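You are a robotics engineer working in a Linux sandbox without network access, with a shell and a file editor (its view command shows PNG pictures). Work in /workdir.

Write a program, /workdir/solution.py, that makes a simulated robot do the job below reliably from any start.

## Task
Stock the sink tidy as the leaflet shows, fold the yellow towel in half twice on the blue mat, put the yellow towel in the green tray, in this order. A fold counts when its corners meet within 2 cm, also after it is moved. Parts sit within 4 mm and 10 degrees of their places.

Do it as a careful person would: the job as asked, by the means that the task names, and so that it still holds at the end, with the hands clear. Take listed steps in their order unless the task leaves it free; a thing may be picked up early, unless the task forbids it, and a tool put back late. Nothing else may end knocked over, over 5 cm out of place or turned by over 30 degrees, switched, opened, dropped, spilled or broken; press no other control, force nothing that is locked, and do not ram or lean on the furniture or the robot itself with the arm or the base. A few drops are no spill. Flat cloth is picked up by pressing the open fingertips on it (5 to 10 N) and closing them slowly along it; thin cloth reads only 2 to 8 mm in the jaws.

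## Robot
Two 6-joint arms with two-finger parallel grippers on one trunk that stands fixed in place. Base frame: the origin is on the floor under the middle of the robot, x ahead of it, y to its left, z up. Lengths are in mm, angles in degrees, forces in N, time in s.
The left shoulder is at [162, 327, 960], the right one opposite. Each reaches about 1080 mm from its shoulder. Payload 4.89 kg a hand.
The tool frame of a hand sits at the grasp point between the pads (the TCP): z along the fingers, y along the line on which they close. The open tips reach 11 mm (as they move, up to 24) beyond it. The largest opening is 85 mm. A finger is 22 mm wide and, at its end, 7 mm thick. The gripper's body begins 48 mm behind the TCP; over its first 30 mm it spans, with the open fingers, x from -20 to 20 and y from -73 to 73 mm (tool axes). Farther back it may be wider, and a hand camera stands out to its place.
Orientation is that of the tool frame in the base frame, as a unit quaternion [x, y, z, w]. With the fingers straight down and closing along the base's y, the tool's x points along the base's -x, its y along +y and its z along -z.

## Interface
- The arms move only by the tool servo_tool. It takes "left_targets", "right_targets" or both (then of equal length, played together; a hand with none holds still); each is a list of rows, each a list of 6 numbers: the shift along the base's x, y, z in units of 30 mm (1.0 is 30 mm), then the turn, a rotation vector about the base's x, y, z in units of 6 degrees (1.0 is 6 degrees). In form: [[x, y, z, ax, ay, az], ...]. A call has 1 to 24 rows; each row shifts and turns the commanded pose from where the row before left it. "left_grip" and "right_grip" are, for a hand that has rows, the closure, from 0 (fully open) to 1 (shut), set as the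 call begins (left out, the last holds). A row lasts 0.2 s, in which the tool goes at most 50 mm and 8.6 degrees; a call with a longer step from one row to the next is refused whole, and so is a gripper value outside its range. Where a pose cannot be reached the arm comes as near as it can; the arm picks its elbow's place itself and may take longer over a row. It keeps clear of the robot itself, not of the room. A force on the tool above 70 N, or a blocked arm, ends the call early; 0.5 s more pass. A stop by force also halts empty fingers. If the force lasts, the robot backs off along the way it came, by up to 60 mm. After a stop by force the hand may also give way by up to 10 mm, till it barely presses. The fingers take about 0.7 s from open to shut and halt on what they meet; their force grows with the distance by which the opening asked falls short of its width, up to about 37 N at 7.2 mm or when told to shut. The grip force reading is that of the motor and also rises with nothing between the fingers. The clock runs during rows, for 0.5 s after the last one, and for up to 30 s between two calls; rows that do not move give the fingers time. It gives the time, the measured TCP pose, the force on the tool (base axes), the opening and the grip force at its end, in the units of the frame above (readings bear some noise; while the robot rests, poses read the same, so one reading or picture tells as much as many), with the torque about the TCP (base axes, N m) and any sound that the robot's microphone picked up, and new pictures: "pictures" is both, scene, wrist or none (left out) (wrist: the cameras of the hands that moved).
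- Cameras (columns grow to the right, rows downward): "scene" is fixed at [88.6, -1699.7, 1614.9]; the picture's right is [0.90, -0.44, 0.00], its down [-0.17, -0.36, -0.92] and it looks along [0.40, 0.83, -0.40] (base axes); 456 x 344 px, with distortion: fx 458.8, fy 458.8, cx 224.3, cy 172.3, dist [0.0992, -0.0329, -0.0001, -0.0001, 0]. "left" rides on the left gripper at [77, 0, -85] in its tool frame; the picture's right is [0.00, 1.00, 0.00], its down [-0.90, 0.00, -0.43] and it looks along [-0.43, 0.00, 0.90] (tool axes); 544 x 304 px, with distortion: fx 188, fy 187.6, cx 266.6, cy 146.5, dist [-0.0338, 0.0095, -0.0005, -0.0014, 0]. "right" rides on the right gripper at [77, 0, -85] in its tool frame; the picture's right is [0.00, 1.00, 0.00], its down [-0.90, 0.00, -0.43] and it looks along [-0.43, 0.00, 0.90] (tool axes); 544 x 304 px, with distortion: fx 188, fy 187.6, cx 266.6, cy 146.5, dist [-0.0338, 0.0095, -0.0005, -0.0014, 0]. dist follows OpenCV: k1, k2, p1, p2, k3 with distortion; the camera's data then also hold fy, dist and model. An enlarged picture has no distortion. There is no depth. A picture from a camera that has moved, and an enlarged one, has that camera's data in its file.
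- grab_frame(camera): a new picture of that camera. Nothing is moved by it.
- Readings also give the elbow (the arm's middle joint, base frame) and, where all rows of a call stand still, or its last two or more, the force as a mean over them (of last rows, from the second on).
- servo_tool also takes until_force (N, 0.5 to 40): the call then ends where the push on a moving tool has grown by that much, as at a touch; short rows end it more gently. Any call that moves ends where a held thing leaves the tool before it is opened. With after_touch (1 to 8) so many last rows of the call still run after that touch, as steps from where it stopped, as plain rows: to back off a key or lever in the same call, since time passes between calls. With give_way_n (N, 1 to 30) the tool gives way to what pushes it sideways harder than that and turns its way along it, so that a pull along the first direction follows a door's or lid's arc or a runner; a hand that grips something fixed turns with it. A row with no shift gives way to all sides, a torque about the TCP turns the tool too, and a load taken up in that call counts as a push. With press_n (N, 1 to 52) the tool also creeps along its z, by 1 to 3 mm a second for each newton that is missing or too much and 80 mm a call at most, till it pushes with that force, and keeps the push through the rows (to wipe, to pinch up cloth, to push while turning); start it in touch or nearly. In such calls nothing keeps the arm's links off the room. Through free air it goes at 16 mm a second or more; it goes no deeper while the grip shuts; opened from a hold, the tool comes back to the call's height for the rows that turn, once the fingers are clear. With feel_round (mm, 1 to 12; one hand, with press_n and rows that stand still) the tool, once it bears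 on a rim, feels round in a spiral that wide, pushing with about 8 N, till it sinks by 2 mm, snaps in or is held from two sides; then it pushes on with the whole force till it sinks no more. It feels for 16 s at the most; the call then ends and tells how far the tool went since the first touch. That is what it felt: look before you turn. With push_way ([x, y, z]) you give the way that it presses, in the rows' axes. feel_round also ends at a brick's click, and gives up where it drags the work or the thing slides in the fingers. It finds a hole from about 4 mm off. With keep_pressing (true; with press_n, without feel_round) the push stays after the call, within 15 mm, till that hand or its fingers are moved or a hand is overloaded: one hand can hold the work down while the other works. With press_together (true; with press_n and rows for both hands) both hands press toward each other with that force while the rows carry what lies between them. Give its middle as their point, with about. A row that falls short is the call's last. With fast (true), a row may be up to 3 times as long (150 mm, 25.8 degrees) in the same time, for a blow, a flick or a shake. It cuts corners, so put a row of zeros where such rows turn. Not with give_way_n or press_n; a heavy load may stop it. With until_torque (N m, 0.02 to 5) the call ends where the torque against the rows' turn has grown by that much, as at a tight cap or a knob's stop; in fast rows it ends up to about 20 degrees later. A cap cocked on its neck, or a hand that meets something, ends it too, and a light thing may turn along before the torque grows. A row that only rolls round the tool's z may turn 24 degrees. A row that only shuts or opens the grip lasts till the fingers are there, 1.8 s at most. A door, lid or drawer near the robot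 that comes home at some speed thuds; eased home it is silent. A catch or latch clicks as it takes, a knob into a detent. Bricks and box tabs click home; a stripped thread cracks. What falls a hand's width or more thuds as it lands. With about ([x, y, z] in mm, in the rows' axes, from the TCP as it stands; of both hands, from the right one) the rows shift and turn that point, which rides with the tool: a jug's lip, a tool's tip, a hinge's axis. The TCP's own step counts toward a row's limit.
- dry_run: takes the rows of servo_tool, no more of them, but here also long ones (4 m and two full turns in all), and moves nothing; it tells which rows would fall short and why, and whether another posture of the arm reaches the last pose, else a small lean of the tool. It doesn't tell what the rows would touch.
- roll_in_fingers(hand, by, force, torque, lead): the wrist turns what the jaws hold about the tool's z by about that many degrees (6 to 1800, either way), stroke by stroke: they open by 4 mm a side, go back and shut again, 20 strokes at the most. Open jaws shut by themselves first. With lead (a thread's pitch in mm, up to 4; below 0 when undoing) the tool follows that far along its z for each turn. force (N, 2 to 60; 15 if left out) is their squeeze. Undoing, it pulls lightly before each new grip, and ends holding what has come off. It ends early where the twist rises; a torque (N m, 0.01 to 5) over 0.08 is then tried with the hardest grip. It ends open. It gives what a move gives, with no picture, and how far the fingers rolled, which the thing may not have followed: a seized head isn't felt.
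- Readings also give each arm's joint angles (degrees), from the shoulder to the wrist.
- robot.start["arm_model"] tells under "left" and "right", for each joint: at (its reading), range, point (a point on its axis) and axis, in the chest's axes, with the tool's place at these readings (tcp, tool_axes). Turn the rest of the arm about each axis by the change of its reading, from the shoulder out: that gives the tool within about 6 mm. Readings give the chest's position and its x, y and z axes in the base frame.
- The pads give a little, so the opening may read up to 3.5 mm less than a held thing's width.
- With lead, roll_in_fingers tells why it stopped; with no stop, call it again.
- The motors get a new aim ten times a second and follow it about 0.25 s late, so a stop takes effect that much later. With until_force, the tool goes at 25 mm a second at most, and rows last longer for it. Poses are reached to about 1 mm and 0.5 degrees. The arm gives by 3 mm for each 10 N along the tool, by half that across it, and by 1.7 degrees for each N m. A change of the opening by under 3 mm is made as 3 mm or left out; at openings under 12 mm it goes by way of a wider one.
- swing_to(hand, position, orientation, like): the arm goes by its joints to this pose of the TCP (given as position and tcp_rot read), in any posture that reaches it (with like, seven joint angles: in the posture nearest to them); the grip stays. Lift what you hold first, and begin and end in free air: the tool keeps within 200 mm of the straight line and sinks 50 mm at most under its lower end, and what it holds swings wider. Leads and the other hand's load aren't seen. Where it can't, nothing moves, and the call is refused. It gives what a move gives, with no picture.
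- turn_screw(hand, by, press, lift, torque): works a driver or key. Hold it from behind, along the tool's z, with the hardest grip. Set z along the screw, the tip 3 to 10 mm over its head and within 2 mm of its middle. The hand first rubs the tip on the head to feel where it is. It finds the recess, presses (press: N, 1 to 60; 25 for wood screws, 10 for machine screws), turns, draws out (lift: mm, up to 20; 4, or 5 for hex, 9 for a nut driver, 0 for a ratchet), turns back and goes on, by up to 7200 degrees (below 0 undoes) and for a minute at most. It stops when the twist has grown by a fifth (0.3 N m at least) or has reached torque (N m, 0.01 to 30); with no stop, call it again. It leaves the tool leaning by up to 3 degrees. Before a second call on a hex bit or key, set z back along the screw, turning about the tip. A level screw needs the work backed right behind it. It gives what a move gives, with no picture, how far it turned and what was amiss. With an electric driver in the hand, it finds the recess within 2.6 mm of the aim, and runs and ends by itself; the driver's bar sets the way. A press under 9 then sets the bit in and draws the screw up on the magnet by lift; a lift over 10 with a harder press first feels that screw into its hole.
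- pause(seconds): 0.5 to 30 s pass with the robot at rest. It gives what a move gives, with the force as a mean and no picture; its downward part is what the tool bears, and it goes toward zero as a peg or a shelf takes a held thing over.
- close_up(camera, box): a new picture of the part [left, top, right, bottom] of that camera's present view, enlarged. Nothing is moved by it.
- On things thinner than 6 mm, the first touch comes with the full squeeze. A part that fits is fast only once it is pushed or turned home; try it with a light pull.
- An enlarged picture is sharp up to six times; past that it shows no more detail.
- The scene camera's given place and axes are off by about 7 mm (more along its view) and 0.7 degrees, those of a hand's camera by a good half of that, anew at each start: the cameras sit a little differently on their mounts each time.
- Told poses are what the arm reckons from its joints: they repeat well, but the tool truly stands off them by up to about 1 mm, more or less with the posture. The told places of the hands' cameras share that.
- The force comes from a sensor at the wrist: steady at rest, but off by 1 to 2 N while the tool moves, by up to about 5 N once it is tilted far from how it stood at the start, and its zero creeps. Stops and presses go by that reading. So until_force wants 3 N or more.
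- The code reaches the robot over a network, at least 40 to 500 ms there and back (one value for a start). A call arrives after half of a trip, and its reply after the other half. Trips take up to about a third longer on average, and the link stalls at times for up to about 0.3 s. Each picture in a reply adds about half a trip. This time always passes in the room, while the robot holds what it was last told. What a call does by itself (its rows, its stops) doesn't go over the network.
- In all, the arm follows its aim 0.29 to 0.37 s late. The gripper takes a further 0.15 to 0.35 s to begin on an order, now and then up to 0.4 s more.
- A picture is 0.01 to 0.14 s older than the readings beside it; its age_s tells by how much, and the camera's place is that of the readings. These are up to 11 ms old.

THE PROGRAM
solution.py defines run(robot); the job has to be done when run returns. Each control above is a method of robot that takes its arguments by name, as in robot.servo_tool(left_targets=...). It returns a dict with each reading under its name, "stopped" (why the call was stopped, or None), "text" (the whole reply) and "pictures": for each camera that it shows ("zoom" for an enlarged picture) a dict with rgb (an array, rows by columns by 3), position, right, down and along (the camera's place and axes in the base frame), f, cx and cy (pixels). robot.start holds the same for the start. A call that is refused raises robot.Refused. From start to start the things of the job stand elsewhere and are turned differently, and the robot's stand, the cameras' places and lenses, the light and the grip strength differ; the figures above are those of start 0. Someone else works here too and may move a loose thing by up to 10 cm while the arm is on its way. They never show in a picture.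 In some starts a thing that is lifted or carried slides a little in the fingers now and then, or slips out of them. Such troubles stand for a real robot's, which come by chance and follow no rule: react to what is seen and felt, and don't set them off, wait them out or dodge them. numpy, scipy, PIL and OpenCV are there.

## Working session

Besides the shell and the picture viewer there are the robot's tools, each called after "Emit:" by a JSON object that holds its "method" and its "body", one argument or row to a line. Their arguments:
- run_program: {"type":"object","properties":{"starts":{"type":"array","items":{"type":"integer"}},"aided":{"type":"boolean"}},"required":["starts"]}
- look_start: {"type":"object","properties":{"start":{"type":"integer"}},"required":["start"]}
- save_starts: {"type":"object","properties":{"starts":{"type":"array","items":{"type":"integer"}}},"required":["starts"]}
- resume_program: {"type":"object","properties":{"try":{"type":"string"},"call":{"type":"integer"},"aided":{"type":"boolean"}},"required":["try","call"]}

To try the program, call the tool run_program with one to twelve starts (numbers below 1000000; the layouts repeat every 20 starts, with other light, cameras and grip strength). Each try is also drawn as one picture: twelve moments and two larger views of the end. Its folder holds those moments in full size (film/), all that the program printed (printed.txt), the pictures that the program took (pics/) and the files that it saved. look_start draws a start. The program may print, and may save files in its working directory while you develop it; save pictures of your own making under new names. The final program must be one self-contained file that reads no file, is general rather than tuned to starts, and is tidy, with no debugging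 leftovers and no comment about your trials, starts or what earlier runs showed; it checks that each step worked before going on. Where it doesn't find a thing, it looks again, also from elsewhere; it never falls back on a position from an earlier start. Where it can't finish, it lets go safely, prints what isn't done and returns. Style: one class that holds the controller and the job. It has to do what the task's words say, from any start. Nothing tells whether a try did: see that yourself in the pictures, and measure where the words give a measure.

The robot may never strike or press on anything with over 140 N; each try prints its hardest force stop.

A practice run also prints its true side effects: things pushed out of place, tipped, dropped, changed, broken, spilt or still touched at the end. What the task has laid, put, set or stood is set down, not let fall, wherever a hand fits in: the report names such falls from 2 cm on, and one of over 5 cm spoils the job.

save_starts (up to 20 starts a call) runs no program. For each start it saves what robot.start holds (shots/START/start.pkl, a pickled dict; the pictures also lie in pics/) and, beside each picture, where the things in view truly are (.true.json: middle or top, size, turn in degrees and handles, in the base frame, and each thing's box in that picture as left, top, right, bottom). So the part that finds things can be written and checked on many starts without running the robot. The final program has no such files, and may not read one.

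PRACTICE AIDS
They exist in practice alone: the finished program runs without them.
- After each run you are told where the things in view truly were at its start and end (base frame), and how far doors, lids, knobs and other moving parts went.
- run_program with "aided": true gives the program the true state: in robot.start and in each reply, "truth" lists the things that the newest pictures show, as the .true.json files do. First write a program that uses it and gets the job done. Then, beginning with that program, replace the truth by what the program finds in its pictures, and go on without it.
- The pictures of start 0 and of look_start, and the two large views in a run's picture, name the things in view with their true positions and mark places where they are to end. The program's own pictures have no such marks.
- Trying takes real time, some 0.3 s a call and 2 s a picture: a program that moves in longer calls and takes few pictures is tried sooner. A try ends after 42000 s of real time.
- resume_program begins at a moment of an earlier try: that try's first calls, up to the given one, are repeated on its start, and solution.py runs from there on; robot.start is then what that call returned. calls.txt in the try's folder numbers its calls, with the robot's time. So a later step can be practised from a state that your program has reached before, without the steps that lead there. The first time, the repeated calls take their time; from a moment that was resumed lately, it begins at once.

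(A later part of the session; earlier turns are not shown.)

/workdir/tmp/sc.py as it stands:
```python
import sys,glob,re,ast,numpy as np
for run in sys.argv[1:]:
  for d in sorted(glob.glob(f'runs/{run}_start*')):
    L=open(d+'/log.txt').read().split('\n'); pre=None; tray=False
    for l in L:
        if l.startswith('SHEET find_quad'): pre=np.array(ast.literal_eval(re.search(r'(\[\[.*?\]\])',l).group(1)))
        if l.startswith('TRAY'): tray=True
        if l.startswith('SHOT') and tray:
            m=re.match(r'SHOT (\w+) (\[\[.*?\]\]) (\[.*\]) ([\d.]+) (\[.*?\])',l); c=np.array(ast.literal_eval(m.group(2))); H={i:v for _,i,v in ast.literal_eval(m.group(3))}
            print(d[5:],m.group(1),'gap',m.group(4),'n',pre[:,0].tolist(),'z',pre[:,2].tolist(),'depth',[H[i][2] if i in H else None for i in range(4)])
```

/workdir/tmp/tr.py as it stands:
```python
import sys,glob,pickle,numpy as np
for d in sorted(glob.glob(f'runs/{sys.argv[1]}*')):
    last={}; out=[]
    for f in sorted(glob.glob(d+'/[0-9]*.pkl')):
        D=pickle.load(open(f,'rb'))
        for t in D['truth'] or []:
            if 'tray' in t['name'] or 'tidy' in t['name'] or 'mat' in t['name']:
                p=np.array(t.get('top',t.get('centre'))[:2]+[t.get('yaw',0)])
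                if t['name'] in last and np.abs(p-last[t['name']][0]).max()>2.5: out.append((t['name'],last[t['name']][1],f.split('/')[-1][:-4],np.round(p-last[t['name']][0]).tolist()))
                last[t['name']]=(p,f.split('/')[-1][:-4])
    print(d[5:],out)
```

Emit:
{"method": "run_program", "body": {
  "starts": [460,461,463,470,471,472,473,474,475,476,477,478],
  "aided": true
}}

```text
start 460: the program ran to its end; ended at 588 s after 325 calls; force stops 0; side effects: none; picture: runs/075_start460/film.png
truly, at the start (base frame, mm): white sink tidy middle [868.0, 110.0, 762.0], turned -85.0 degrees; small dish soap bottle middle [986.0, 213.0, 808.0], turned -85.0 degrees; wooden palm brush middle [908.0, 206.0, 775.0], turned 95.0 degrees; black sink stopper middle [835.0, 200.0, 760.0], turned 95.0 degrees; blue scouring block middle [773.0, 194.0, 765.0], turned -85.0 degrees; pink soap bar middle [718.0, 189.0, 764.0], turned -85.0 degrees; yellow towel middle [837.0, -178.0, 760.0], its own corners [[784.0, -105.0, 743.0], [948.0, -95.0, 742.0], [913.0, -183.0, 767.0], [741.0, -262.0, 741.0]], 25% lying open; linen tray top [834.0, -457.0, 744.0], turned -68.0 degrees; green tray middle [834.0, -457.0, 754.0], turned -68.0 degrees; small brown tray middle [862.0, 160.0, 746.0], turned -85.0 degrees
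truly, at the end (base frame, mm): white sink tidy middle [870.0, 109.0, 762.0], turned -84.0 degrees; small dish soap bottle middle [980.0, 120.0, 815.0], turned -84.0 degrees; wooden palm brush middle [917.0, 113.0, 782.0], turned 96.0 degrees; black sink stopper middle [858.0, 107.0, 767.0], turned 96.0 degrees; blue scouring block middle [806.0, 103.0, 772.0], turned -85.0 degrees; pink soap bar middle [689.0, -32.0, 760.0], turned -91.0 degrees; yellow towel middle [695.0, -159.0, 748.0], its own corners [[602.0, -25.0, 741.0], [628.0, -320.0, 745.0], [633.0, -322.0, 750.0], [590.0, -42.0, 735.0]], 46% lying open; blue mat top [860.0, -165.0, 740.0], turned -90.0 degrees; linen tray top [834.0, -457.0, 744.0], turned -68.0 degrees
truly, parts that move: brown pizza box lid flap turns from 90 (shut) to 0 (open) degrees: 0 at the start, 0 to 0 on the way, 0 at the end; brown pizza box left lid wing turns from 90 (shut) to 0 (open) degrees: 0 at the start, 0 to 0 on the way, 0 at the end; brown pizza box lid turns from 90 (shut) to 0 (open) degrees: 0 at the start, 0 to 0 on the way, 0 at the end; brown pizza box right lid wing turns from 90 (shut) to 0 (open) degrees: 0 at the start, 0 to 0 on the way, 0 at the end
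Trying again: the soap slipped out of the fingers.
Trying again: the soap does not go into its socket.
Trying again: the soap was not gripped.
Trying again: the soap was not gripped.
Trying again: the soap was not gripped.
Trying again: the fingers do not get beside the soap.
FAIL RuntimeError('the soap is not in the tidy')
Trying again: a move ended early: fell short.
Not done: folding the towel, putting the towel into the green tray (the towel's open corner was not gripped).

start 461: the program ran to its end; ended at 410 s after 214 calls; force stops 0; side effects: none; picture: runs/075_start461/film.png
truly, at the start (base frame, mm): white sink tidy middle [856.0, 110.0, 762.0], turned -91.0 degrees; small dish soap bottle middle [985.0, 199.0, 808.0], turned -91.0 degrees; wooden palm brush middle [907.0, 201.0, 775.0], turned 89.0 degrees; black sink stopper middle [833.0, 202.0, 760.0], turned 89.0 degrees; blue scouring block middle [771.0, 203.0, 765.0], turned -91.0 degrees; pink soap bar middle [716.0, 204.0, 764.0], turned -91.0 degrees; yellow towel middle [837.0, -178.0, 760.0], its own corners [[784.0, -105.0, 743.0], [948.0, -95.0, 742.0], [913.0, -183.0, 767.0], [741.0, -262.0, 741.0]], 25% lying open; linen tray top [805.0, -458.0, 744.0], turned -75.0 degrees; green tray middle [805.0, -458.0, 754.0], turned -75.0 degrees
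truly, at the end (base frame, mm): white sink tidy middle [856.0, 110.0, 762.0], turned -91.0 degrees; small dish soap bottle middle [966.0, 108.0, 815.0], turned -91.0 degrees; wooden palm brush middle [903.0, 110.0, 782.0], turned 89.0 degrees; black sink stopper middle [843.0, 110.0, 767.0], turned 88.0 degrees; blue scouring block middle [791.0, 112.0, 772.0], turned -91.0 degrees; pink soap bar middle [739.0, 112.0, 771.0], turned -91.0 degrees; yellow towel middle [819.0, -463.0, 748.0], its own corners [[742.0, -552.0, 754.0], [748.0, -563.0, 745.0], [749.0, -559.0, 749.0], [748.0, -558.0, 757.0]], 26% lying open; blue mat top [860.0, -165.0, 740.0], turned -90.0 degrees; linen tray top [805.0, -458.0, 744.0], turned -75.0 degrees
truly, parts that move: brown pizza box lid flap turns from 90 (shut) to 0 (open) degrees: 0 at the start, 0 to 0 on the way, 0 at the end; brown pizza box left lid wing turns from 90 (shut) to 0 (open) degrees: 0 at the start, 0 to 0 on the way, 0 at the end; brown pizza box lid turns from 90 (shut) to 0 (open) degrees: 0 at the start, 0 to 0 on the way, 0 at the end; brown pizza box right lid wing turns from 90 (shut) to 0 (open) degrees: 0 at the start, 0 to 0 on the way, 0 at the end
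Trying again: the brush is no longer where it was.

start 463: the program ran to its end; ended at 362 s after 212 calls; force stops 0; side effects: none; picture: runs/075_start463/film.png
truly, at the start (base frame, mm): white sink tidy middle [442.0, -69.0, 762.0], turned 0.0 degrees; small dish soap bottle middle [350.0, 58.0, 808.0], turned 0.0 degrees; wooden palm brush middle [350.0, -20.0, 775.0], turned 180.0 degrees; black sink stopper middle [350.0, -94.0, 760.0], turned 180.0 degrees; blue scouring block middle [350.0, -156.0, 765.0], turned 0.0 degrees; pink soap bar middle [350.0, -211.0, 764.0], turned 0.0 degrees; yellow towel middle [728.0, -13.0, 760.0], its own corners [[655.0, -66.0, 743.0], [645.0, 98.0, 742.0], [733.0, 63.0, 767.0], [812.0, -109.0, 741.0]], 25% lying open; blue mat top [715.0, 10.0, 740.0], turned 0.0 degrees; linen tray top [1021.0, 18.0, 744.0], turned 26.0 degrees; sink tidy leaflet middle [452.0, 335.0, 873.0], turned 8.0 degrees; small brown tray middle [392.0, -70.0, 746.0], turned 0.0 degrees
truly, at the end (base frame, mm): white sink tidy middle [443.0, -69.0, 762.0], turned 0.0 degrees; small dish soap bottle middle [444.0, 40.0, 815.0], turned 0.0 degrees; wooden palm brush middle [443.0, -23.0, 782.0], turned -180.0 degrees; black sink stopper middle [444.0, -81.0, 767.0], turned 179.0 degrees; blue scouring block middle [443.0, -134.0, 772.0], turned 0.0 degrees; pink soap bar middle [443.0, -184.0, 771.0], turned 0.0 degrees; yellow towel middle [1043.0, 10.0, 748.0], its own corners [[1131.0, -57.0, 754.0], [1145.0, -63.0, 745.0], [1143.0, -65.0, 748.0], [1139.0, -54.0, 755.0]], 27% lying open; blue mat top [715.0, 10.0, 740.0], turned 0.0 degrees; linen tray top [1021.0, 18.0, 744.0], turned 26.0 degrees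; sink tidy leaflet middle [452.0, 335.0, 873.0], turned 8.0 degrees

start 470: the program ran to its end; ended at 368 s after 200 calls; force stops 0; side effects: none; picture: runs/075_start470/film.png
truly, at the start (base frame, mm): white sink tidy middle [835.0, 69.0, 762.0], turned -86.0 degrees; small dish soap bottle middle [956.0, 170.0, 808.0], turned -86.0 degrees; wooden palm brush middle [878.0, 164.0, 775.0], turned 94.0 degrees; black sink stopper middle [804.0, 160.0, 760.0], turned 94.0 degrees; blue scouring block middle [742.0, 155.0, 765.0], turned -86.0 degrees; pink soap bar middle [687.0, 152.0, 764.0], turned -86.0 degrees; yellow towel middle [837.0, -227.0, 760.0], its own corners [[784.0, -155.0, 743.0], [948.0, -144.0, 742.0], [913.0, -233.0, 767.0], [742.0, -311.0, 741.0]], 25% lying open; blue mat top [860.0, -215.0, 740.0], turned -90.0 degrees; linen tray top [768.0, -581.0, 744.0], turned -95.0 degrees
truly, at the end (base frame, mm): white sink tidy middle [835.0, 69.0, 762.0], turned -86.0 degrees; small dish soap bottle middle [945.0, 75.0, 815.0], turned -86.0 degrees; wooden palm brush middle [881.0, 72.0, 782.0], turned 93.0 degrees; black sink stopper middle [823.0, 68.0, 767.0], turned 93.0 degrees; blue scouring block middle [771.0, 64.0, 772.0], turned -86.0 degrees; pink soap bar middle [720.0, 60.0, 771.0], turned -86.0 degrees; yellow towel middle [768.0, -595.0, 748.0], its own corners [[667.0, -655.0, 755.0], [665.0, -660.0, 745.0], [665.0, -660.0, 747.0], [670.0, -661.0, 756.0]], 26% lying open; blue mat top [860.0, -215.0, 740.0], turned -90.0 degrees; linen tray top [768.0, -581.0, 744.0], turned -95.0 degrees

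start 471: the program ran to its end; ended at 360 s after 206 calls; force stops 0; side effects: none; picture: runs/075_start471/film.png
truly, at the start (base frame, mm): white sink tidy middle [829.0, 105.0, 762.0], turned -84.0 degrees; small dish soap bottle middle [946.0, 209.0, 808.0], turned -84.0 degrees; wooden palm brush middle [869.0, 201.0, 775.0], turned 96.0 degrees; black sink stopper middle [795.0, 194.0, 760.0], turned 96.0 degrees; blue scouring block middle [733.0, 188.0, 765.0], turned -84.0 degrees; pink soap bar middle [678.0, 182.0, 764.0], turned -84.0 degrees; yellow towel middle [837.0, -178.0, 760.0], its own corners [[784.0, -105.0, 743.0], [948.0, -95.0, 742.0], [913.0, -183.0, 767.0], [741.0, -262.0, 741.0]], 25% lying open; linen tray top [792.0, -416.0, 744.0], turned -105.0 degrees; small brown tray middle [823.0, 154.0, 746.0], turned -84.0 degrees; green tray middle [792.0, -416.0, 754.0], turned -105.0 degrees
truly, at the end (base frame, mm): white sink tidy middle [829.0, 106.0, 762.0], turned -85.0 degrees; small dish soap bottle middle [936.0, 116.0, 815.0], turned -84.0 degrees; wooden palm brush middle [876.0, 110.0, 782.0], turned 96.0 degrees; black sink stopper middle [816.0, 104.0, 767.0], turned 96.0 degrees; blue scouring block middle [765.0, 101.0, 772.0], turned -85.0 degrees; pink soap bar middle [714.0, 94.0, 771.0], turned -85.0 degrees; yellow towel middle [793.0, -429.0, 749.0], its own corners [[682.0, -468.0, 749.0], [675.0, -463.0, 745.0], [675.0, -463.0, 747.0], [688.0, -487.0, 754.0]], 27% lying open; blue mat top [860.0, -165.0, 740.0], turned -90.0 degrees; linen tray top [792.0, -416.0, 744.0], turned -105.0 degrees
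truly, parts that move: brown pizza box left lid wing turns from 90 (shut) to 0 (open) degrees: 0 at the start, 0 to 0 on the way, 0 at the end; brown pizza box lid flap turns from 90 (shut) to 0 (open) degrees: 0 at the start, 0 to 0 on the way, 0 at the end; brown pizza box lid turns from 90 (shut) to 0 (open) degrees: 0 at the start, 0 to 0 on the way, 0 at the end; brown pizza box right lid wing turns from 90 (shut) to 0 (open) degrees: 0 at the start, 0 to 0 on the way, 0 at the end
Trying again: the soap is no longer where it was.

start 472: the program ran to its end; ended at 520 s after 230 calls; force stops 0; side effects: none; picture: runs/075_start472/film.png
truly, at the start (base frame, mm): white sink tidy middle [805.0, 155.0, 762.0], turned -85.0 degrees; small dish soap bottle middle [923.0, 258.0, 808.0], turned -85.0 degrees; wooden palm brush middle [846.0, 251.0, 775.0], turned 95.0 degrees; black sink stopper middle [772.0, 245.0, 760.0], turned 95.0 degrees; blue scouring block middle [710.0, 239.0, 765.0], turned -85.0 degrees; pink soap bar middle [655.0, 235.0, 764.0], turned -85.0 degrees; yellow towel middle [837.0, -128.0, 760.0], its own corners [[784.0, -55.0, 743.0], [948.0, -45.0, 742.0], [913.0, -133.0, 767.0], [741.0, -212.0, 741.0]], 25% lying open; linen tray top [903.0, -399.0, 744.0], turned -106.0 degrees; green tray middle [903.0, -399.0, 754.0], turned -106.0 degrees
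truly, at the end (base frame, mm): white sink tidy middle [805.0, 155.0, 762.0], turned -85.0 degrees; small dish soap bottle middle [915.0, 164.0, 815.0], turned -85.0 degrees; wooden palm brush middle [851.0, 159.0, 782.0], turned 96.0 degrees; black sink stopper middle [793.0, 154.0, 767.0], turned 95.0 degrees; blue scouring block middle [740.0, 149.0, 772.0], turned -86.0 degrees; pink soap bar middle [690.0, 144.0, 771.0], turned -85.0 degrees; yellow towel middle [662.0, -183.0, 745.0], its own corners [[580.0, -273.0, 742.0], [583.0, -259.0, 731.0], [581.0, -261.0, 731.0], [583.0, -274.0, 742.0]], 25% lying open; blue mat top [860.0, -115.0, 740.0], turned -90.0 degrees; linen tray top [903.0, -399.0, 744.0], turned -106.0 degrees
truly, parts that move: brown pizza box left lid wing turns from 90 (shut) to 0 (open) degrees: 0 at the start, 0 to 0 on the way, 0 at the end; brown pizza box lid flap turns from 90 (shut) to 0 (open) degrees: 0 at the start, 0 to 0 on the way, 0 at the end; brown pizza box lid turns from 90 (shut) to 0 (open) degrees: 0 at the start, 0 to 0 on the way, 0 at the end; brown pizza box left back ear turns from 90 (shut) to 0 (open) degrees: 0 at the start, 0 to 0 on the way, 0 at the end; brown pizza box back wall turns from 90 (shut) to 0 (open) degrees: -0 at the start, -0 to -0 on the way, -0 at the end; brown pizza box right lid wing turns from 90 (shut) to 0 (open) degrees: 0 at the start, 0 to 0 on the way, 0 at the end; brown pizza box left side turns from 90 (shut) to 0 (open) degrees: 0 at the start, 0 to 0 on the way, 0 at the end
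Trying again: the brush is no longer where it was.
Trying again: the block sat askew.
Not done: putting the towel into the green tray (the towel could not be slid to the table's edge).

start 473: the program ran to its end; ended at 372 s after 199 calls; force stops 0; side effects: none; picture: runs/075_start473/film.png
truly, at the start (base frame, mm): white sink tidy middle [800.0, 115.0, 762.0], turned -92.0 degrees; small dish soap bottle middle [931.0, 202.0, 808.0], turned -92.0 degrees; wooden palm brush middle [853.0, 205.0, 775.0], turned 88.0 degrees; black sink stopper middle [779.0, 208.0, 760.0], turned 88.0 degrees; blue scouring block middle [717.0, 210.0, 765.0], turned -92.0 degrees; pink soap bar middle [662.0, 212.0, 764.0], turned -92.0 degrees; yellow towel middle [837.0, -178.0, 760.0], its own corners [[784.0, -105.0, 743.0], [948.0, -95.0, 742.0], [913.0, -183.0, 767.0], [741.0, -262.0, 741.0]], 25% lying open; linen tray top [801.0, -421.0, 744.0], turned -111.0 degrees; small brown tray middle [801.0, 165.0, 746.0], turned -92.0 degrees
truly, at the end (base frame, mm): white sink tidy middle [801.0, 115.0, 762.0], turned -92.0 degrees; small dish soap bottle middle [911.0, 109.0, 815.0], turned -92.0 degrees; wooden palm brush middle [847.0, 112.0, 782.0], turned 88.0 degrees; black sink stopper middle [789.0, 114.0, 767.0], turned 88.0 degrees; blue scouring block middle [736.0, 116.0, 772.0], turned -93.0 degrees; pink soap bar middle [686.0, 118.0, 771.0], turned -93.0 degrees; yellow towel middle [798.0, -435.0, 747.0], its own corners [[682.0, -453.0, 752.0], [680.0, -464.0, 745.0], [679.0, -463.0, 747.0], [682.0, -464.0, 757.0]], 27% lying open; blue mat top [860.0, -165.0, 740.0], turned -90.0 degrees; linen tray top [801.0,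 -421.0, 744.0], turned -111.0 degrees
truly, parts that move: brown pizza box left lid wing turns from 90 (shut) to 0 (open) degrees: 0 at the start, 0 to 0 on the way, 0 at the end; brown pizza box lid flap turns from 90 (shut) to 0 (open) degrees: 0 at the start, 0 to 0 on the way, 0 at the end; brown pizza box lid turns from 90 (shut) to 0 (open) degrees: 0 at the start, 0 to 0 on the way, 0 at the end; brown pizza box right lid wing turns from 90 (shut) to 0 (open) degrees: 0 at the start, 0 to 0 on the way, 0 at the end

start 474: the program ran to its end; ended at 345 s after 198 calls; force stops 0; side effects: none; picture: runs/075_start474/film.png
truly, at the start (base frame, mm): white sink tidy middle [871.0, 230.0, 762.0], turned -77.0 degrees; small dish soap bottle middle [974.0, 349.0, 808.0], turned -77.0 degrees; wooden palm brush middle [898.0, 331.0, 775.0], turned 103.0 degrees; black sink stopper middle [826.0, 314.0, 760.0], turned 103.0 degrees; blue scouring block middle [765.0, 299.0, 765.0], turned -77.0 degrees; pink soap bar middle [712.0, 287.0, 764.0], turned -77.0 degrees; yellow towel middle [837.0, -78.0, 760.0], its own corners [[784.0, -5.0, 743.0], [948.0, 5.0, 742.0], [913.0, -83.0, 767.0], [741.0, -162.0, 741.0]], 25% lying open; linen tray top [859.0, -405.0, 744.0], turned -85.0 degrees; small brown tray middle [859.0, 278.0, 746.0], turned -77.0 degrees
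truly, at the end (base frame, mm): white sink tidy middle [871.0, 230.0, 762.0], turned -77.0 degrees; small dish soap bottle middle [977.0, 254.0, 815.0], turned -77.0 degrees; wooden palm brush middle [917.0, 240.0, 782.0], turned 103.0 degrees; black sink stopper middle [858.0, 226.0, 767.0], turned 103.0 degrees; blue scouring block middle [808.0, 215.0, 772.0], turned -77.0 degrees; pink soap bar middle [759.0, 203.0, 771.0], turned -77.0 degrees; yellow towel middle [861.0, -416.0, 748.0], its own corners [[770.0, -484.0, 753.0], [767.0, -496.0, 745.0], [766.0, -495.0, 748.0], [773.0, -491.0, 756.0]], 27% lying open; blue mat top [860.0, -65.0, 740.0], turned -90.0 degrees; linen tray top [859.0, -405.0, 744.0], turned -85.0 degrees
truly, parts that move: brown pizza box lid flap turns from 90 (shut) to 0 (open) degrees: 0 at the start, 0 to 0 on the way, 0 at the end; brown pizza box left lid wing turns from 90 (shut) to 0 (open) degrees: 0 at the start, 0 to 0 on the way, 0 at the end; brown pizza box lid turns from 90 (shut) to 0 (open) degrees: 0 at the start, 0 to 0 on the way, 0 at the end; brown pizza box right lid wing turns from 90 (shut) to 0 (open) degrees: 0 at the start, 0 to 0 on the way, 0 at the end

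start 475: the program ran to its end; ended at 548 s after 293 calls; force stops 0; side effects: none; picture: runs/075_start475/film.png
truly, at the start (base frame, mm): white sink tidy middle [804.0, 208.0, 762.0], turned -97.0 degrees; small dish soap bottle middle [941.0, 284.0, 808.0], turned -97.0 degrees; wooden palm brush middle [864.0, 294.0, 775.0], turned 83.0 degrees; black sink stopper middle [790.0, 303.0, 760.0], turned 83.0 degrees; blue scouring block middle [729.0, 310.0, 765.0], turned -97.0 degrees; pink soap bar middle [674.0, 317.0, 764.0], turned -97.0 degrees; yellow towel middle [837.0, -77.0, 760.0], its own corners [[784.0, -5.0, 743.0], [948.0, 5.0, 742.0], [917.0, -87.0, 762.0], [742.0, -161.0, 741.0]], 25% lying open; linen tray top [882.0, -304.0, 744.0], turned -114.0 degrees; green tray middle [882.0, -304.0, 754.0], turned -114.0 degrees; small brown tray middle [809.0, 258.0, 746.0], turned -97.0 degrees
truly, at the end (base frame, mm): white sink tidy middle [804.0, 208.0, 762.0], turned -97.0 degrees; small dish soap bottle middle [912.0, 194.0, 815.0], turned -97.0 degrees; wooden palm brush middle [851.0, 202.0, 782.0], turned 83.0 degrees; black sink stopper middle [792.0, 210.0, 767.0], turned 84.0 degrees; blue scouring block middle [740.0, 215.0, 772.0], turned -97.0 degrees; pink soap bar middle [690.0, 221.0, 771.0], turned -97.0 degrees; yellow towel middle [885.0, -331.0, 749.0], its own corners [[773.0, -356.0, 750.0], [769.0, -368.0, 745.0], [798.0, -375.0, 749.0], [769.0, -358.0, 749.0]], 26% lying open; blue mat top [860.0, -65.0, 740.0], turned -90.0 degrees; linen tray top [885.0, -316.0, 744.0], turned -112.0 degrees
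truly, parts that move: brown pizza box left lid wing turns from 90 (shut) to 0 (open) degrees: 0 at the start, 0 to 0 on the way, 0 at the end; brown pizza box lid flap turns from 90 (shut) to 0 (open) degrees: 0 at the start, 0 to 0 on the way, 0 at the end; brown pizza box lid turns from 90 (shut) to 0 (open) degrees: 0 at the start, 0 to 0 on the way, 0 at the end; brown pizza box right lid wing turns from 90 (shut) to 0 (open) degrees: 0 at the start, 0 to 0 on the way, 0 at the end

start 476: the program ran to its end; ended at 363 s after 206 calls; force stops 0; side effects: none; picture: runs/075_start476/film.png
truly, at the start (base frame, mm): white sink tidy middle [842.0, 25.0, 762.0], turned -79.0 degrees; small dish soap bottle middle [950.0, 138.0, 808.0], turned -79.0 degrees; wooden palm brush middle [873.0, 124.0, 775.0], turned 101.0 degrees; black sink stopper middle [801.0, 110.0, 760.0], turned 101.0 degrees; blue scouring block middle [740.0, 99.0, 765.0], turned -79.0 degrees; pink soap bar middle [686.0, 89.0, 764.0], turned -79.0 degrees; yellow towel middle [837.0, -277.0, 760.0], its own corners [[784.0, -205.0, 743.0], [948.0, -194.0, 742.0], [913.0, -283.0, 767.0], [742.0, -361.0, 741.0]], 25% lying open; linen tray top [815.0, -530.0, 744.0], turned -87.0 degrees; small brown tray middle [832.0, 74.0, 746.0], turned -79.0 degrees; green tray middle [815.0, -530.0, 754.0], turned -87.0 degrees
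truly, at the end (base frame, mm): white sink tidy middle [842.0, 25.0, 762.0], turned -79.0 degrees; small dish soap bottle middle [951.0, 45.0, 815.0], turned -79.0 degrees; wooden palm brush middle [887.0, 33.0, 782.0], turned 101.0 degrees; black sink stopper middle [831.0, 22.0, 767.0], turned 100.0 degrees; blue scouring block middle [779.0, 12.0, 772.0], turned -79.0 degrees; pink soap bar middle [729.0, 3.0, 771.0], turned -79.0 degrees; yellow towel middle [821.0, -543.0, 747.0], its own corners [[721.0, -608.0, 753.0], [728.0, -618.0, 745.0], [724.0, -619.0, 747.0], [725.0, -615.0, 756.0]], 26% lying open; blue mat top [860.0, -265.0, 740.0], turned -90.0 degrees; linen tray top [815.0, -530.0, 744.0], turned -87.0 degrees
Trying again: the block is no longer where it was.

start 477: the program ran to its end; ended at 363 s after 198 calls; force stops 0; side effects: none; picture: runs/075_start477/film.png
truly, at the start (base frame, mm): white sink tidy middle [820.0, 161.0, 762.0], turned -84.0 degrees; small dish soap bottle middle [937.0, 265.0, 808.0], turned -84.0 degrees; wooden palm brush middle [860.0, 258.0, 775.0], turned 96.0 degrees; black sink stopper middle [786.0, 251.0, 760.0], turned 96.0 degrees; blue scouring block middle [724.0, 244.0, 765.0], turned -84.0 degrees; pink soap bar middle [669.0, 239.0, 764.0], turned -84.0 degrees; yellow towel middle [837.0, -128.0, 760.0], its own corners [[784.0, -55.0, 743.0], [948.0, -45.0, 742.0], [913.0, -133.0, 767.0], [741.0, -212.0, 741.0]], 25% lying open; linen tray top [872.0, -385.0, 744.0], turned -85.0 degrees; green tray middle [872.0, -385.0, 754.0], turned -85.0 degrees; small brown tray middle [814.0, 211.0, 746.0], turned -84.0 degrees
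truly, at the end (base frame, mm): white sink tidy middle [820.0, 161.0, 762.0], turned -84.0 degrees; small dish soap bottle middle [929.0, 172.0, 815.0], turned -84.0 degrees; wooden palm brush middle [867.0, 166.0, 782.0], turned 96.0 degrees; black sink stopper middle [809.0, 160.0, 767.0], turned 96.0 degrees; blue scouring block middle [756.0, 155.0, 772.0], turned -85.0 degrees; pink soap bar middle [706.0, 149.0, 771.0], turned -84.0 degrees; yellow towel middle [877.0, -389.0, 748.0], its own corners [[781.0, -459.0, 755.0], [785.0, -465.0, 745.0], [782.0, -461.0, 748.0], [782.0, -464.0, 756.0]], 27% lying open; blue mat top [860.0, -115.0, 740.0], turned -90.0 degrees; linen tray top [872.0, -385.0, 744.0], turned -85.0 degrees
truly, parts that move: brown pizza box left lid wing turns from 90 (shut) to 0 (open) degrees: 0 at the start, 0 to 0 on the way, 0 at the end; brown pizza box left back ear turns from 90 (shut) to 0 (open) degrees: 0 at the start, 0 to 0 on the way, 0 at the end; brown pizza box left side turns from 90 (shut) to 0 (open) degrees: 0 at the start, 0 to 0 on the way, 0 at the end; brown pizza box left front ear turns from 90 (shut) to 0 (open) degrees: 0 at the start, 0 to 0 on the way, 0 at the end

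start 478: the program ran to its end; ended at 354 s after 200 calls; force stops 0; side effects: none; picture: runs/075_start478/film.png
truly, at the start (base frame, mm): white sink tidy middle [431.0, -6.0, 762.0], turned 3.0 degrees; small dish soap bottle middle [332.0, 116.0, 808.0], turned 3.0 degrees; wooden palm brush middle [336.0, 38.0, 775.0], turned -177.0 degrees; black sink stopper middle [340.0, -36.0, 760.0], turned -177.0 degrees; blue scouring block middle [343.0, -97.0, 765.0], turned 3.0 degrees; pink soap bar middle [346.0, -152.0, 764.0], turned 3.0 degrees; yellow towel middle [728.0, -13.0, 760.0], its own corners [[655.0, -66.0, 743.0], [645.0, 98.0, 742.0], [733.0, 63.0, 767.0], [812.0, -109.0, 741.0]], 25% lying open; blue mat top [715.0, 10.0, 740.0], turned 0.0 degrees; linen tray top [1025.0, 1.0, 744.0], turned -13.0 degrees; sink tidy leaflet middle [453.0, 357.0, 873.0], turned -3.0 degrees; small brown tray middle [381.0, -9.0, 746.0], turned 3.0 degrees
truly, at the end (base frame, mm): white sink tidy middle [431.0, -6.0, 762.0], turned 3.0 degrees; small dish soap bottle middle [425.0, 104.0, 815.0], turned 3.0 degrees; wooden palm brush middle [428.0, 40.0, 782.0], turned -177.0 degrees; black sink stopper middle [431.0, -17.0, 767.0], turned -177.0 degrees; blue scouring block middle [433.0, -71.0, 772.0], turned 3.0 degrees; pink soap bar middle [437.0, -122.0, 771.0], turned 3.0 degrees; yellow towel middle [1032.0, 4.0, 752.0], its own corners [[1064.0, -108.0, 754.0], [1067.0, -108.0, 745.0], [1064.0, -112.0, 746.0], [1068.0, -107.0, 754.0]], 26% lying open; blue mat top [715.0, 10.0, 740.0], turned 0.0 degrees; linen tray top [1025.0, 1.0, 744.0], turned -13.0 degrees; sink tidy leaflet middle [453.0, 357.0, 873.0], turned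 -3.0 degrees
```

```bash
cd /workdir; python3 tmp/sc.py 075; python3 tmp/f2.py 075; python3 tmp/c2.py 075; python3 tmp/tr.py 075 | grep -v '\[\]'
```

```text
075_start461 scoop gap 4.0 n [-33, -31, -28, -29] z [9, 0, 2, 8] depth [-18, -13, -12, -15]
075_start463 scoop gap 3.9 n [-32, -36, -40, -29] z [9, -2, -1, 9] depth [-21, -20, -25, -18]
075_start470 scoop gap 4.5 n [-38, -39, -41, -37] z [9, -5, -3, 8] depth [-24, -21, -26, -23]
075_start471 scoop gap 4.5 n [-27, -43, -44, -20] z [3, -7, -5, 11] depth [-23, -24, -26, -14]
075_start473 scoop gap 4.0 n [-39, -34, -37, -37] z [0, -7, -7, 4] depth [-32, -24, -28, -27]
075_start474 scoop gap 4.0 n [-33, -36, -40, -31] z [8, -2, -1, 9] depth [-22, -22, -26, -20]
075_start475 miss gap 3.2 n [-27, -30, -16, -33] z [9, -3, 5, 7] depth [-9, None, 14, -12]
075_start475 scoop gap 3.6 n [-35, -31, -18, -38] z [6, -6, 5, 4] depth [-17, -7, 13, -19]
075_start476 scoop gap 4.0 n [-37, -30, -35, -35] z [10, 0, 1, 10] depth [-26, -12, -23, -23]
075_start477 scoop gap 4.4 n [-36, -34, -36, -36] z [8, -2, 0, 7] depth [-23, -15, -19, -23]
075_start478 scoop gap 3.9 n [-35, -36, -40, -34] z [9, -4, -3, 7] depth [-18, -17, -22, -17]
075 461    -1     1     7     2   -14   -12   -21   -18     3    -4    -3    -3     9     2    -5    -2    12    15    13
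075 463    -7    -7     3    -4     9     6   -24   -23     2   -14     5    -2    10     7    -5    10    11    18    15
075 470    -2    -6     1    -5     1    -2   -26   -23     4    -9     3    -7    11     4    -8     2     5    12     7
075 471    -1    -6    -1    -4    -7    -6   -29   -18    -2    -3    19    -5    32    22    -8     8    -3    29    27
075 472    -3    -6    -3    -3    -4     1   -26   -25     5    -2     0   -14     9     2   -16   nan   nan   nan   nan
075 473     2     4     1     2   -17   -18   -18   -18     1     6    -2     5     9     0    -3    -2    11    13    11
075 474    -6     1    -3    -1    -1    -5   -20   -18     2    -7     4     2    10     7    -1     4    12    15    12
075 475    -6    -1    35    12     3    -3   -20   -16    -6    -3     5     2     8    -1     2     0    13    34    34
075 476    -9     1    -7    -4    -0    -8   -20   -15     6   -14    -7     1    10    -6    -3    -7    10    15    12
075 477    -6    -3     3     3    -3    -5   -22   -21     4    -3    -1    -7    10    -1   -10    -4     6    12     7
075 478    -3    -7     1    -3    -1    -3   -26   -23     1    -5     3    -9    11     4    -9    -1     3    10     6
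          farA  farB   c2a   c2b   j0a   j3a    d0    d3  drgA  drgB   c0a   c0b     z   c3a   c3b   trA   trB   sp3   sp2
mean     -3.6  -2.8   0.4  -1.8  -3.7  -5.1 -23.2 -20.2   2.6  -5.5   2.1  -3.8  12.1   4.2  -6.7   0.9   7.4  15.5  12.3
sd        3.0   3.8   3.7   2.7   6.9   6.3   3.3   3.1   2.0   5.7   6.7   5.4   6.7   6.9   4.0   5.3   4.9   5.1   6.0
075 461     7   -31   -13    -2    -2    -3     1     0     0     3    13    -2    12    -4    -0     3     9     2     5
075 463     7   -36   -20     4    -1    -5     0     1     1    10    11    10    11    -4    -0     8     7    10     2
075 470     8   -39   -21     1    -6    -3    -0     0     0     4    11     2     5    -3    -1     6     8     5    -1
075 471     5   -43   -24    13   -16   -11     2     1     0     5    11     8    -3    -4    -3     6    12    19   -20
075 473     7   -34   -24    -5     6    -4    -1    -0     2     7     4    -2    11     1    -2     4     5     2     1
075 474     7   -36   -22     3     3    -4     1     0    -1     4     9     4    12    -3    -1     4     6     6     5
075 475     6   -31    -7    -3     5    -7    -3     0    -2    10    13     0    13    -6    -5     9    11    -3     9
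075 476     7   -30   -12    -7     1    -7     1    -0     1     8     7    -7    10    -6    -1     8     6    -3     3
075 477     7   -34   -15    -2    -7    -5    -1     1     2     3    12    -4     6    -5    -1     4    13    -3     1
075 478     6   -36   -17     1    -8    -1    -0     0     0    -1    11    -1     3    -1    -1     0     9     1    -0
           ang    n1   dep  matA  matB   scA   scB   hgA   hgB   rlA   rlB   trA   trB  3scA  3scB  3rlA  3rlB  3trA  3trB
mean      6.5 -35.0 -17.5   0.4  -2.5  -5.0   0.1   0.3   0.3   5.3  10.1   0.8   7.9  -3.5  -1.6   5.2   8.7   3.7   0.4
sd        0.8   3.8   5.4   5.2   6.5   2.5   1.4   0.4   1.2   3.4   2.7   5.0   4.9   1.9   1.6   2.5   2.4   6.6   7.5
075_start475 [('linen tray', '048_fold_twicer', '050_find_quadr', [3.0, -12.0, 2.0]), ('green tray', '046_find_quadr', '050_find_quadr', [3.0, -12.0, 2.0])]
```

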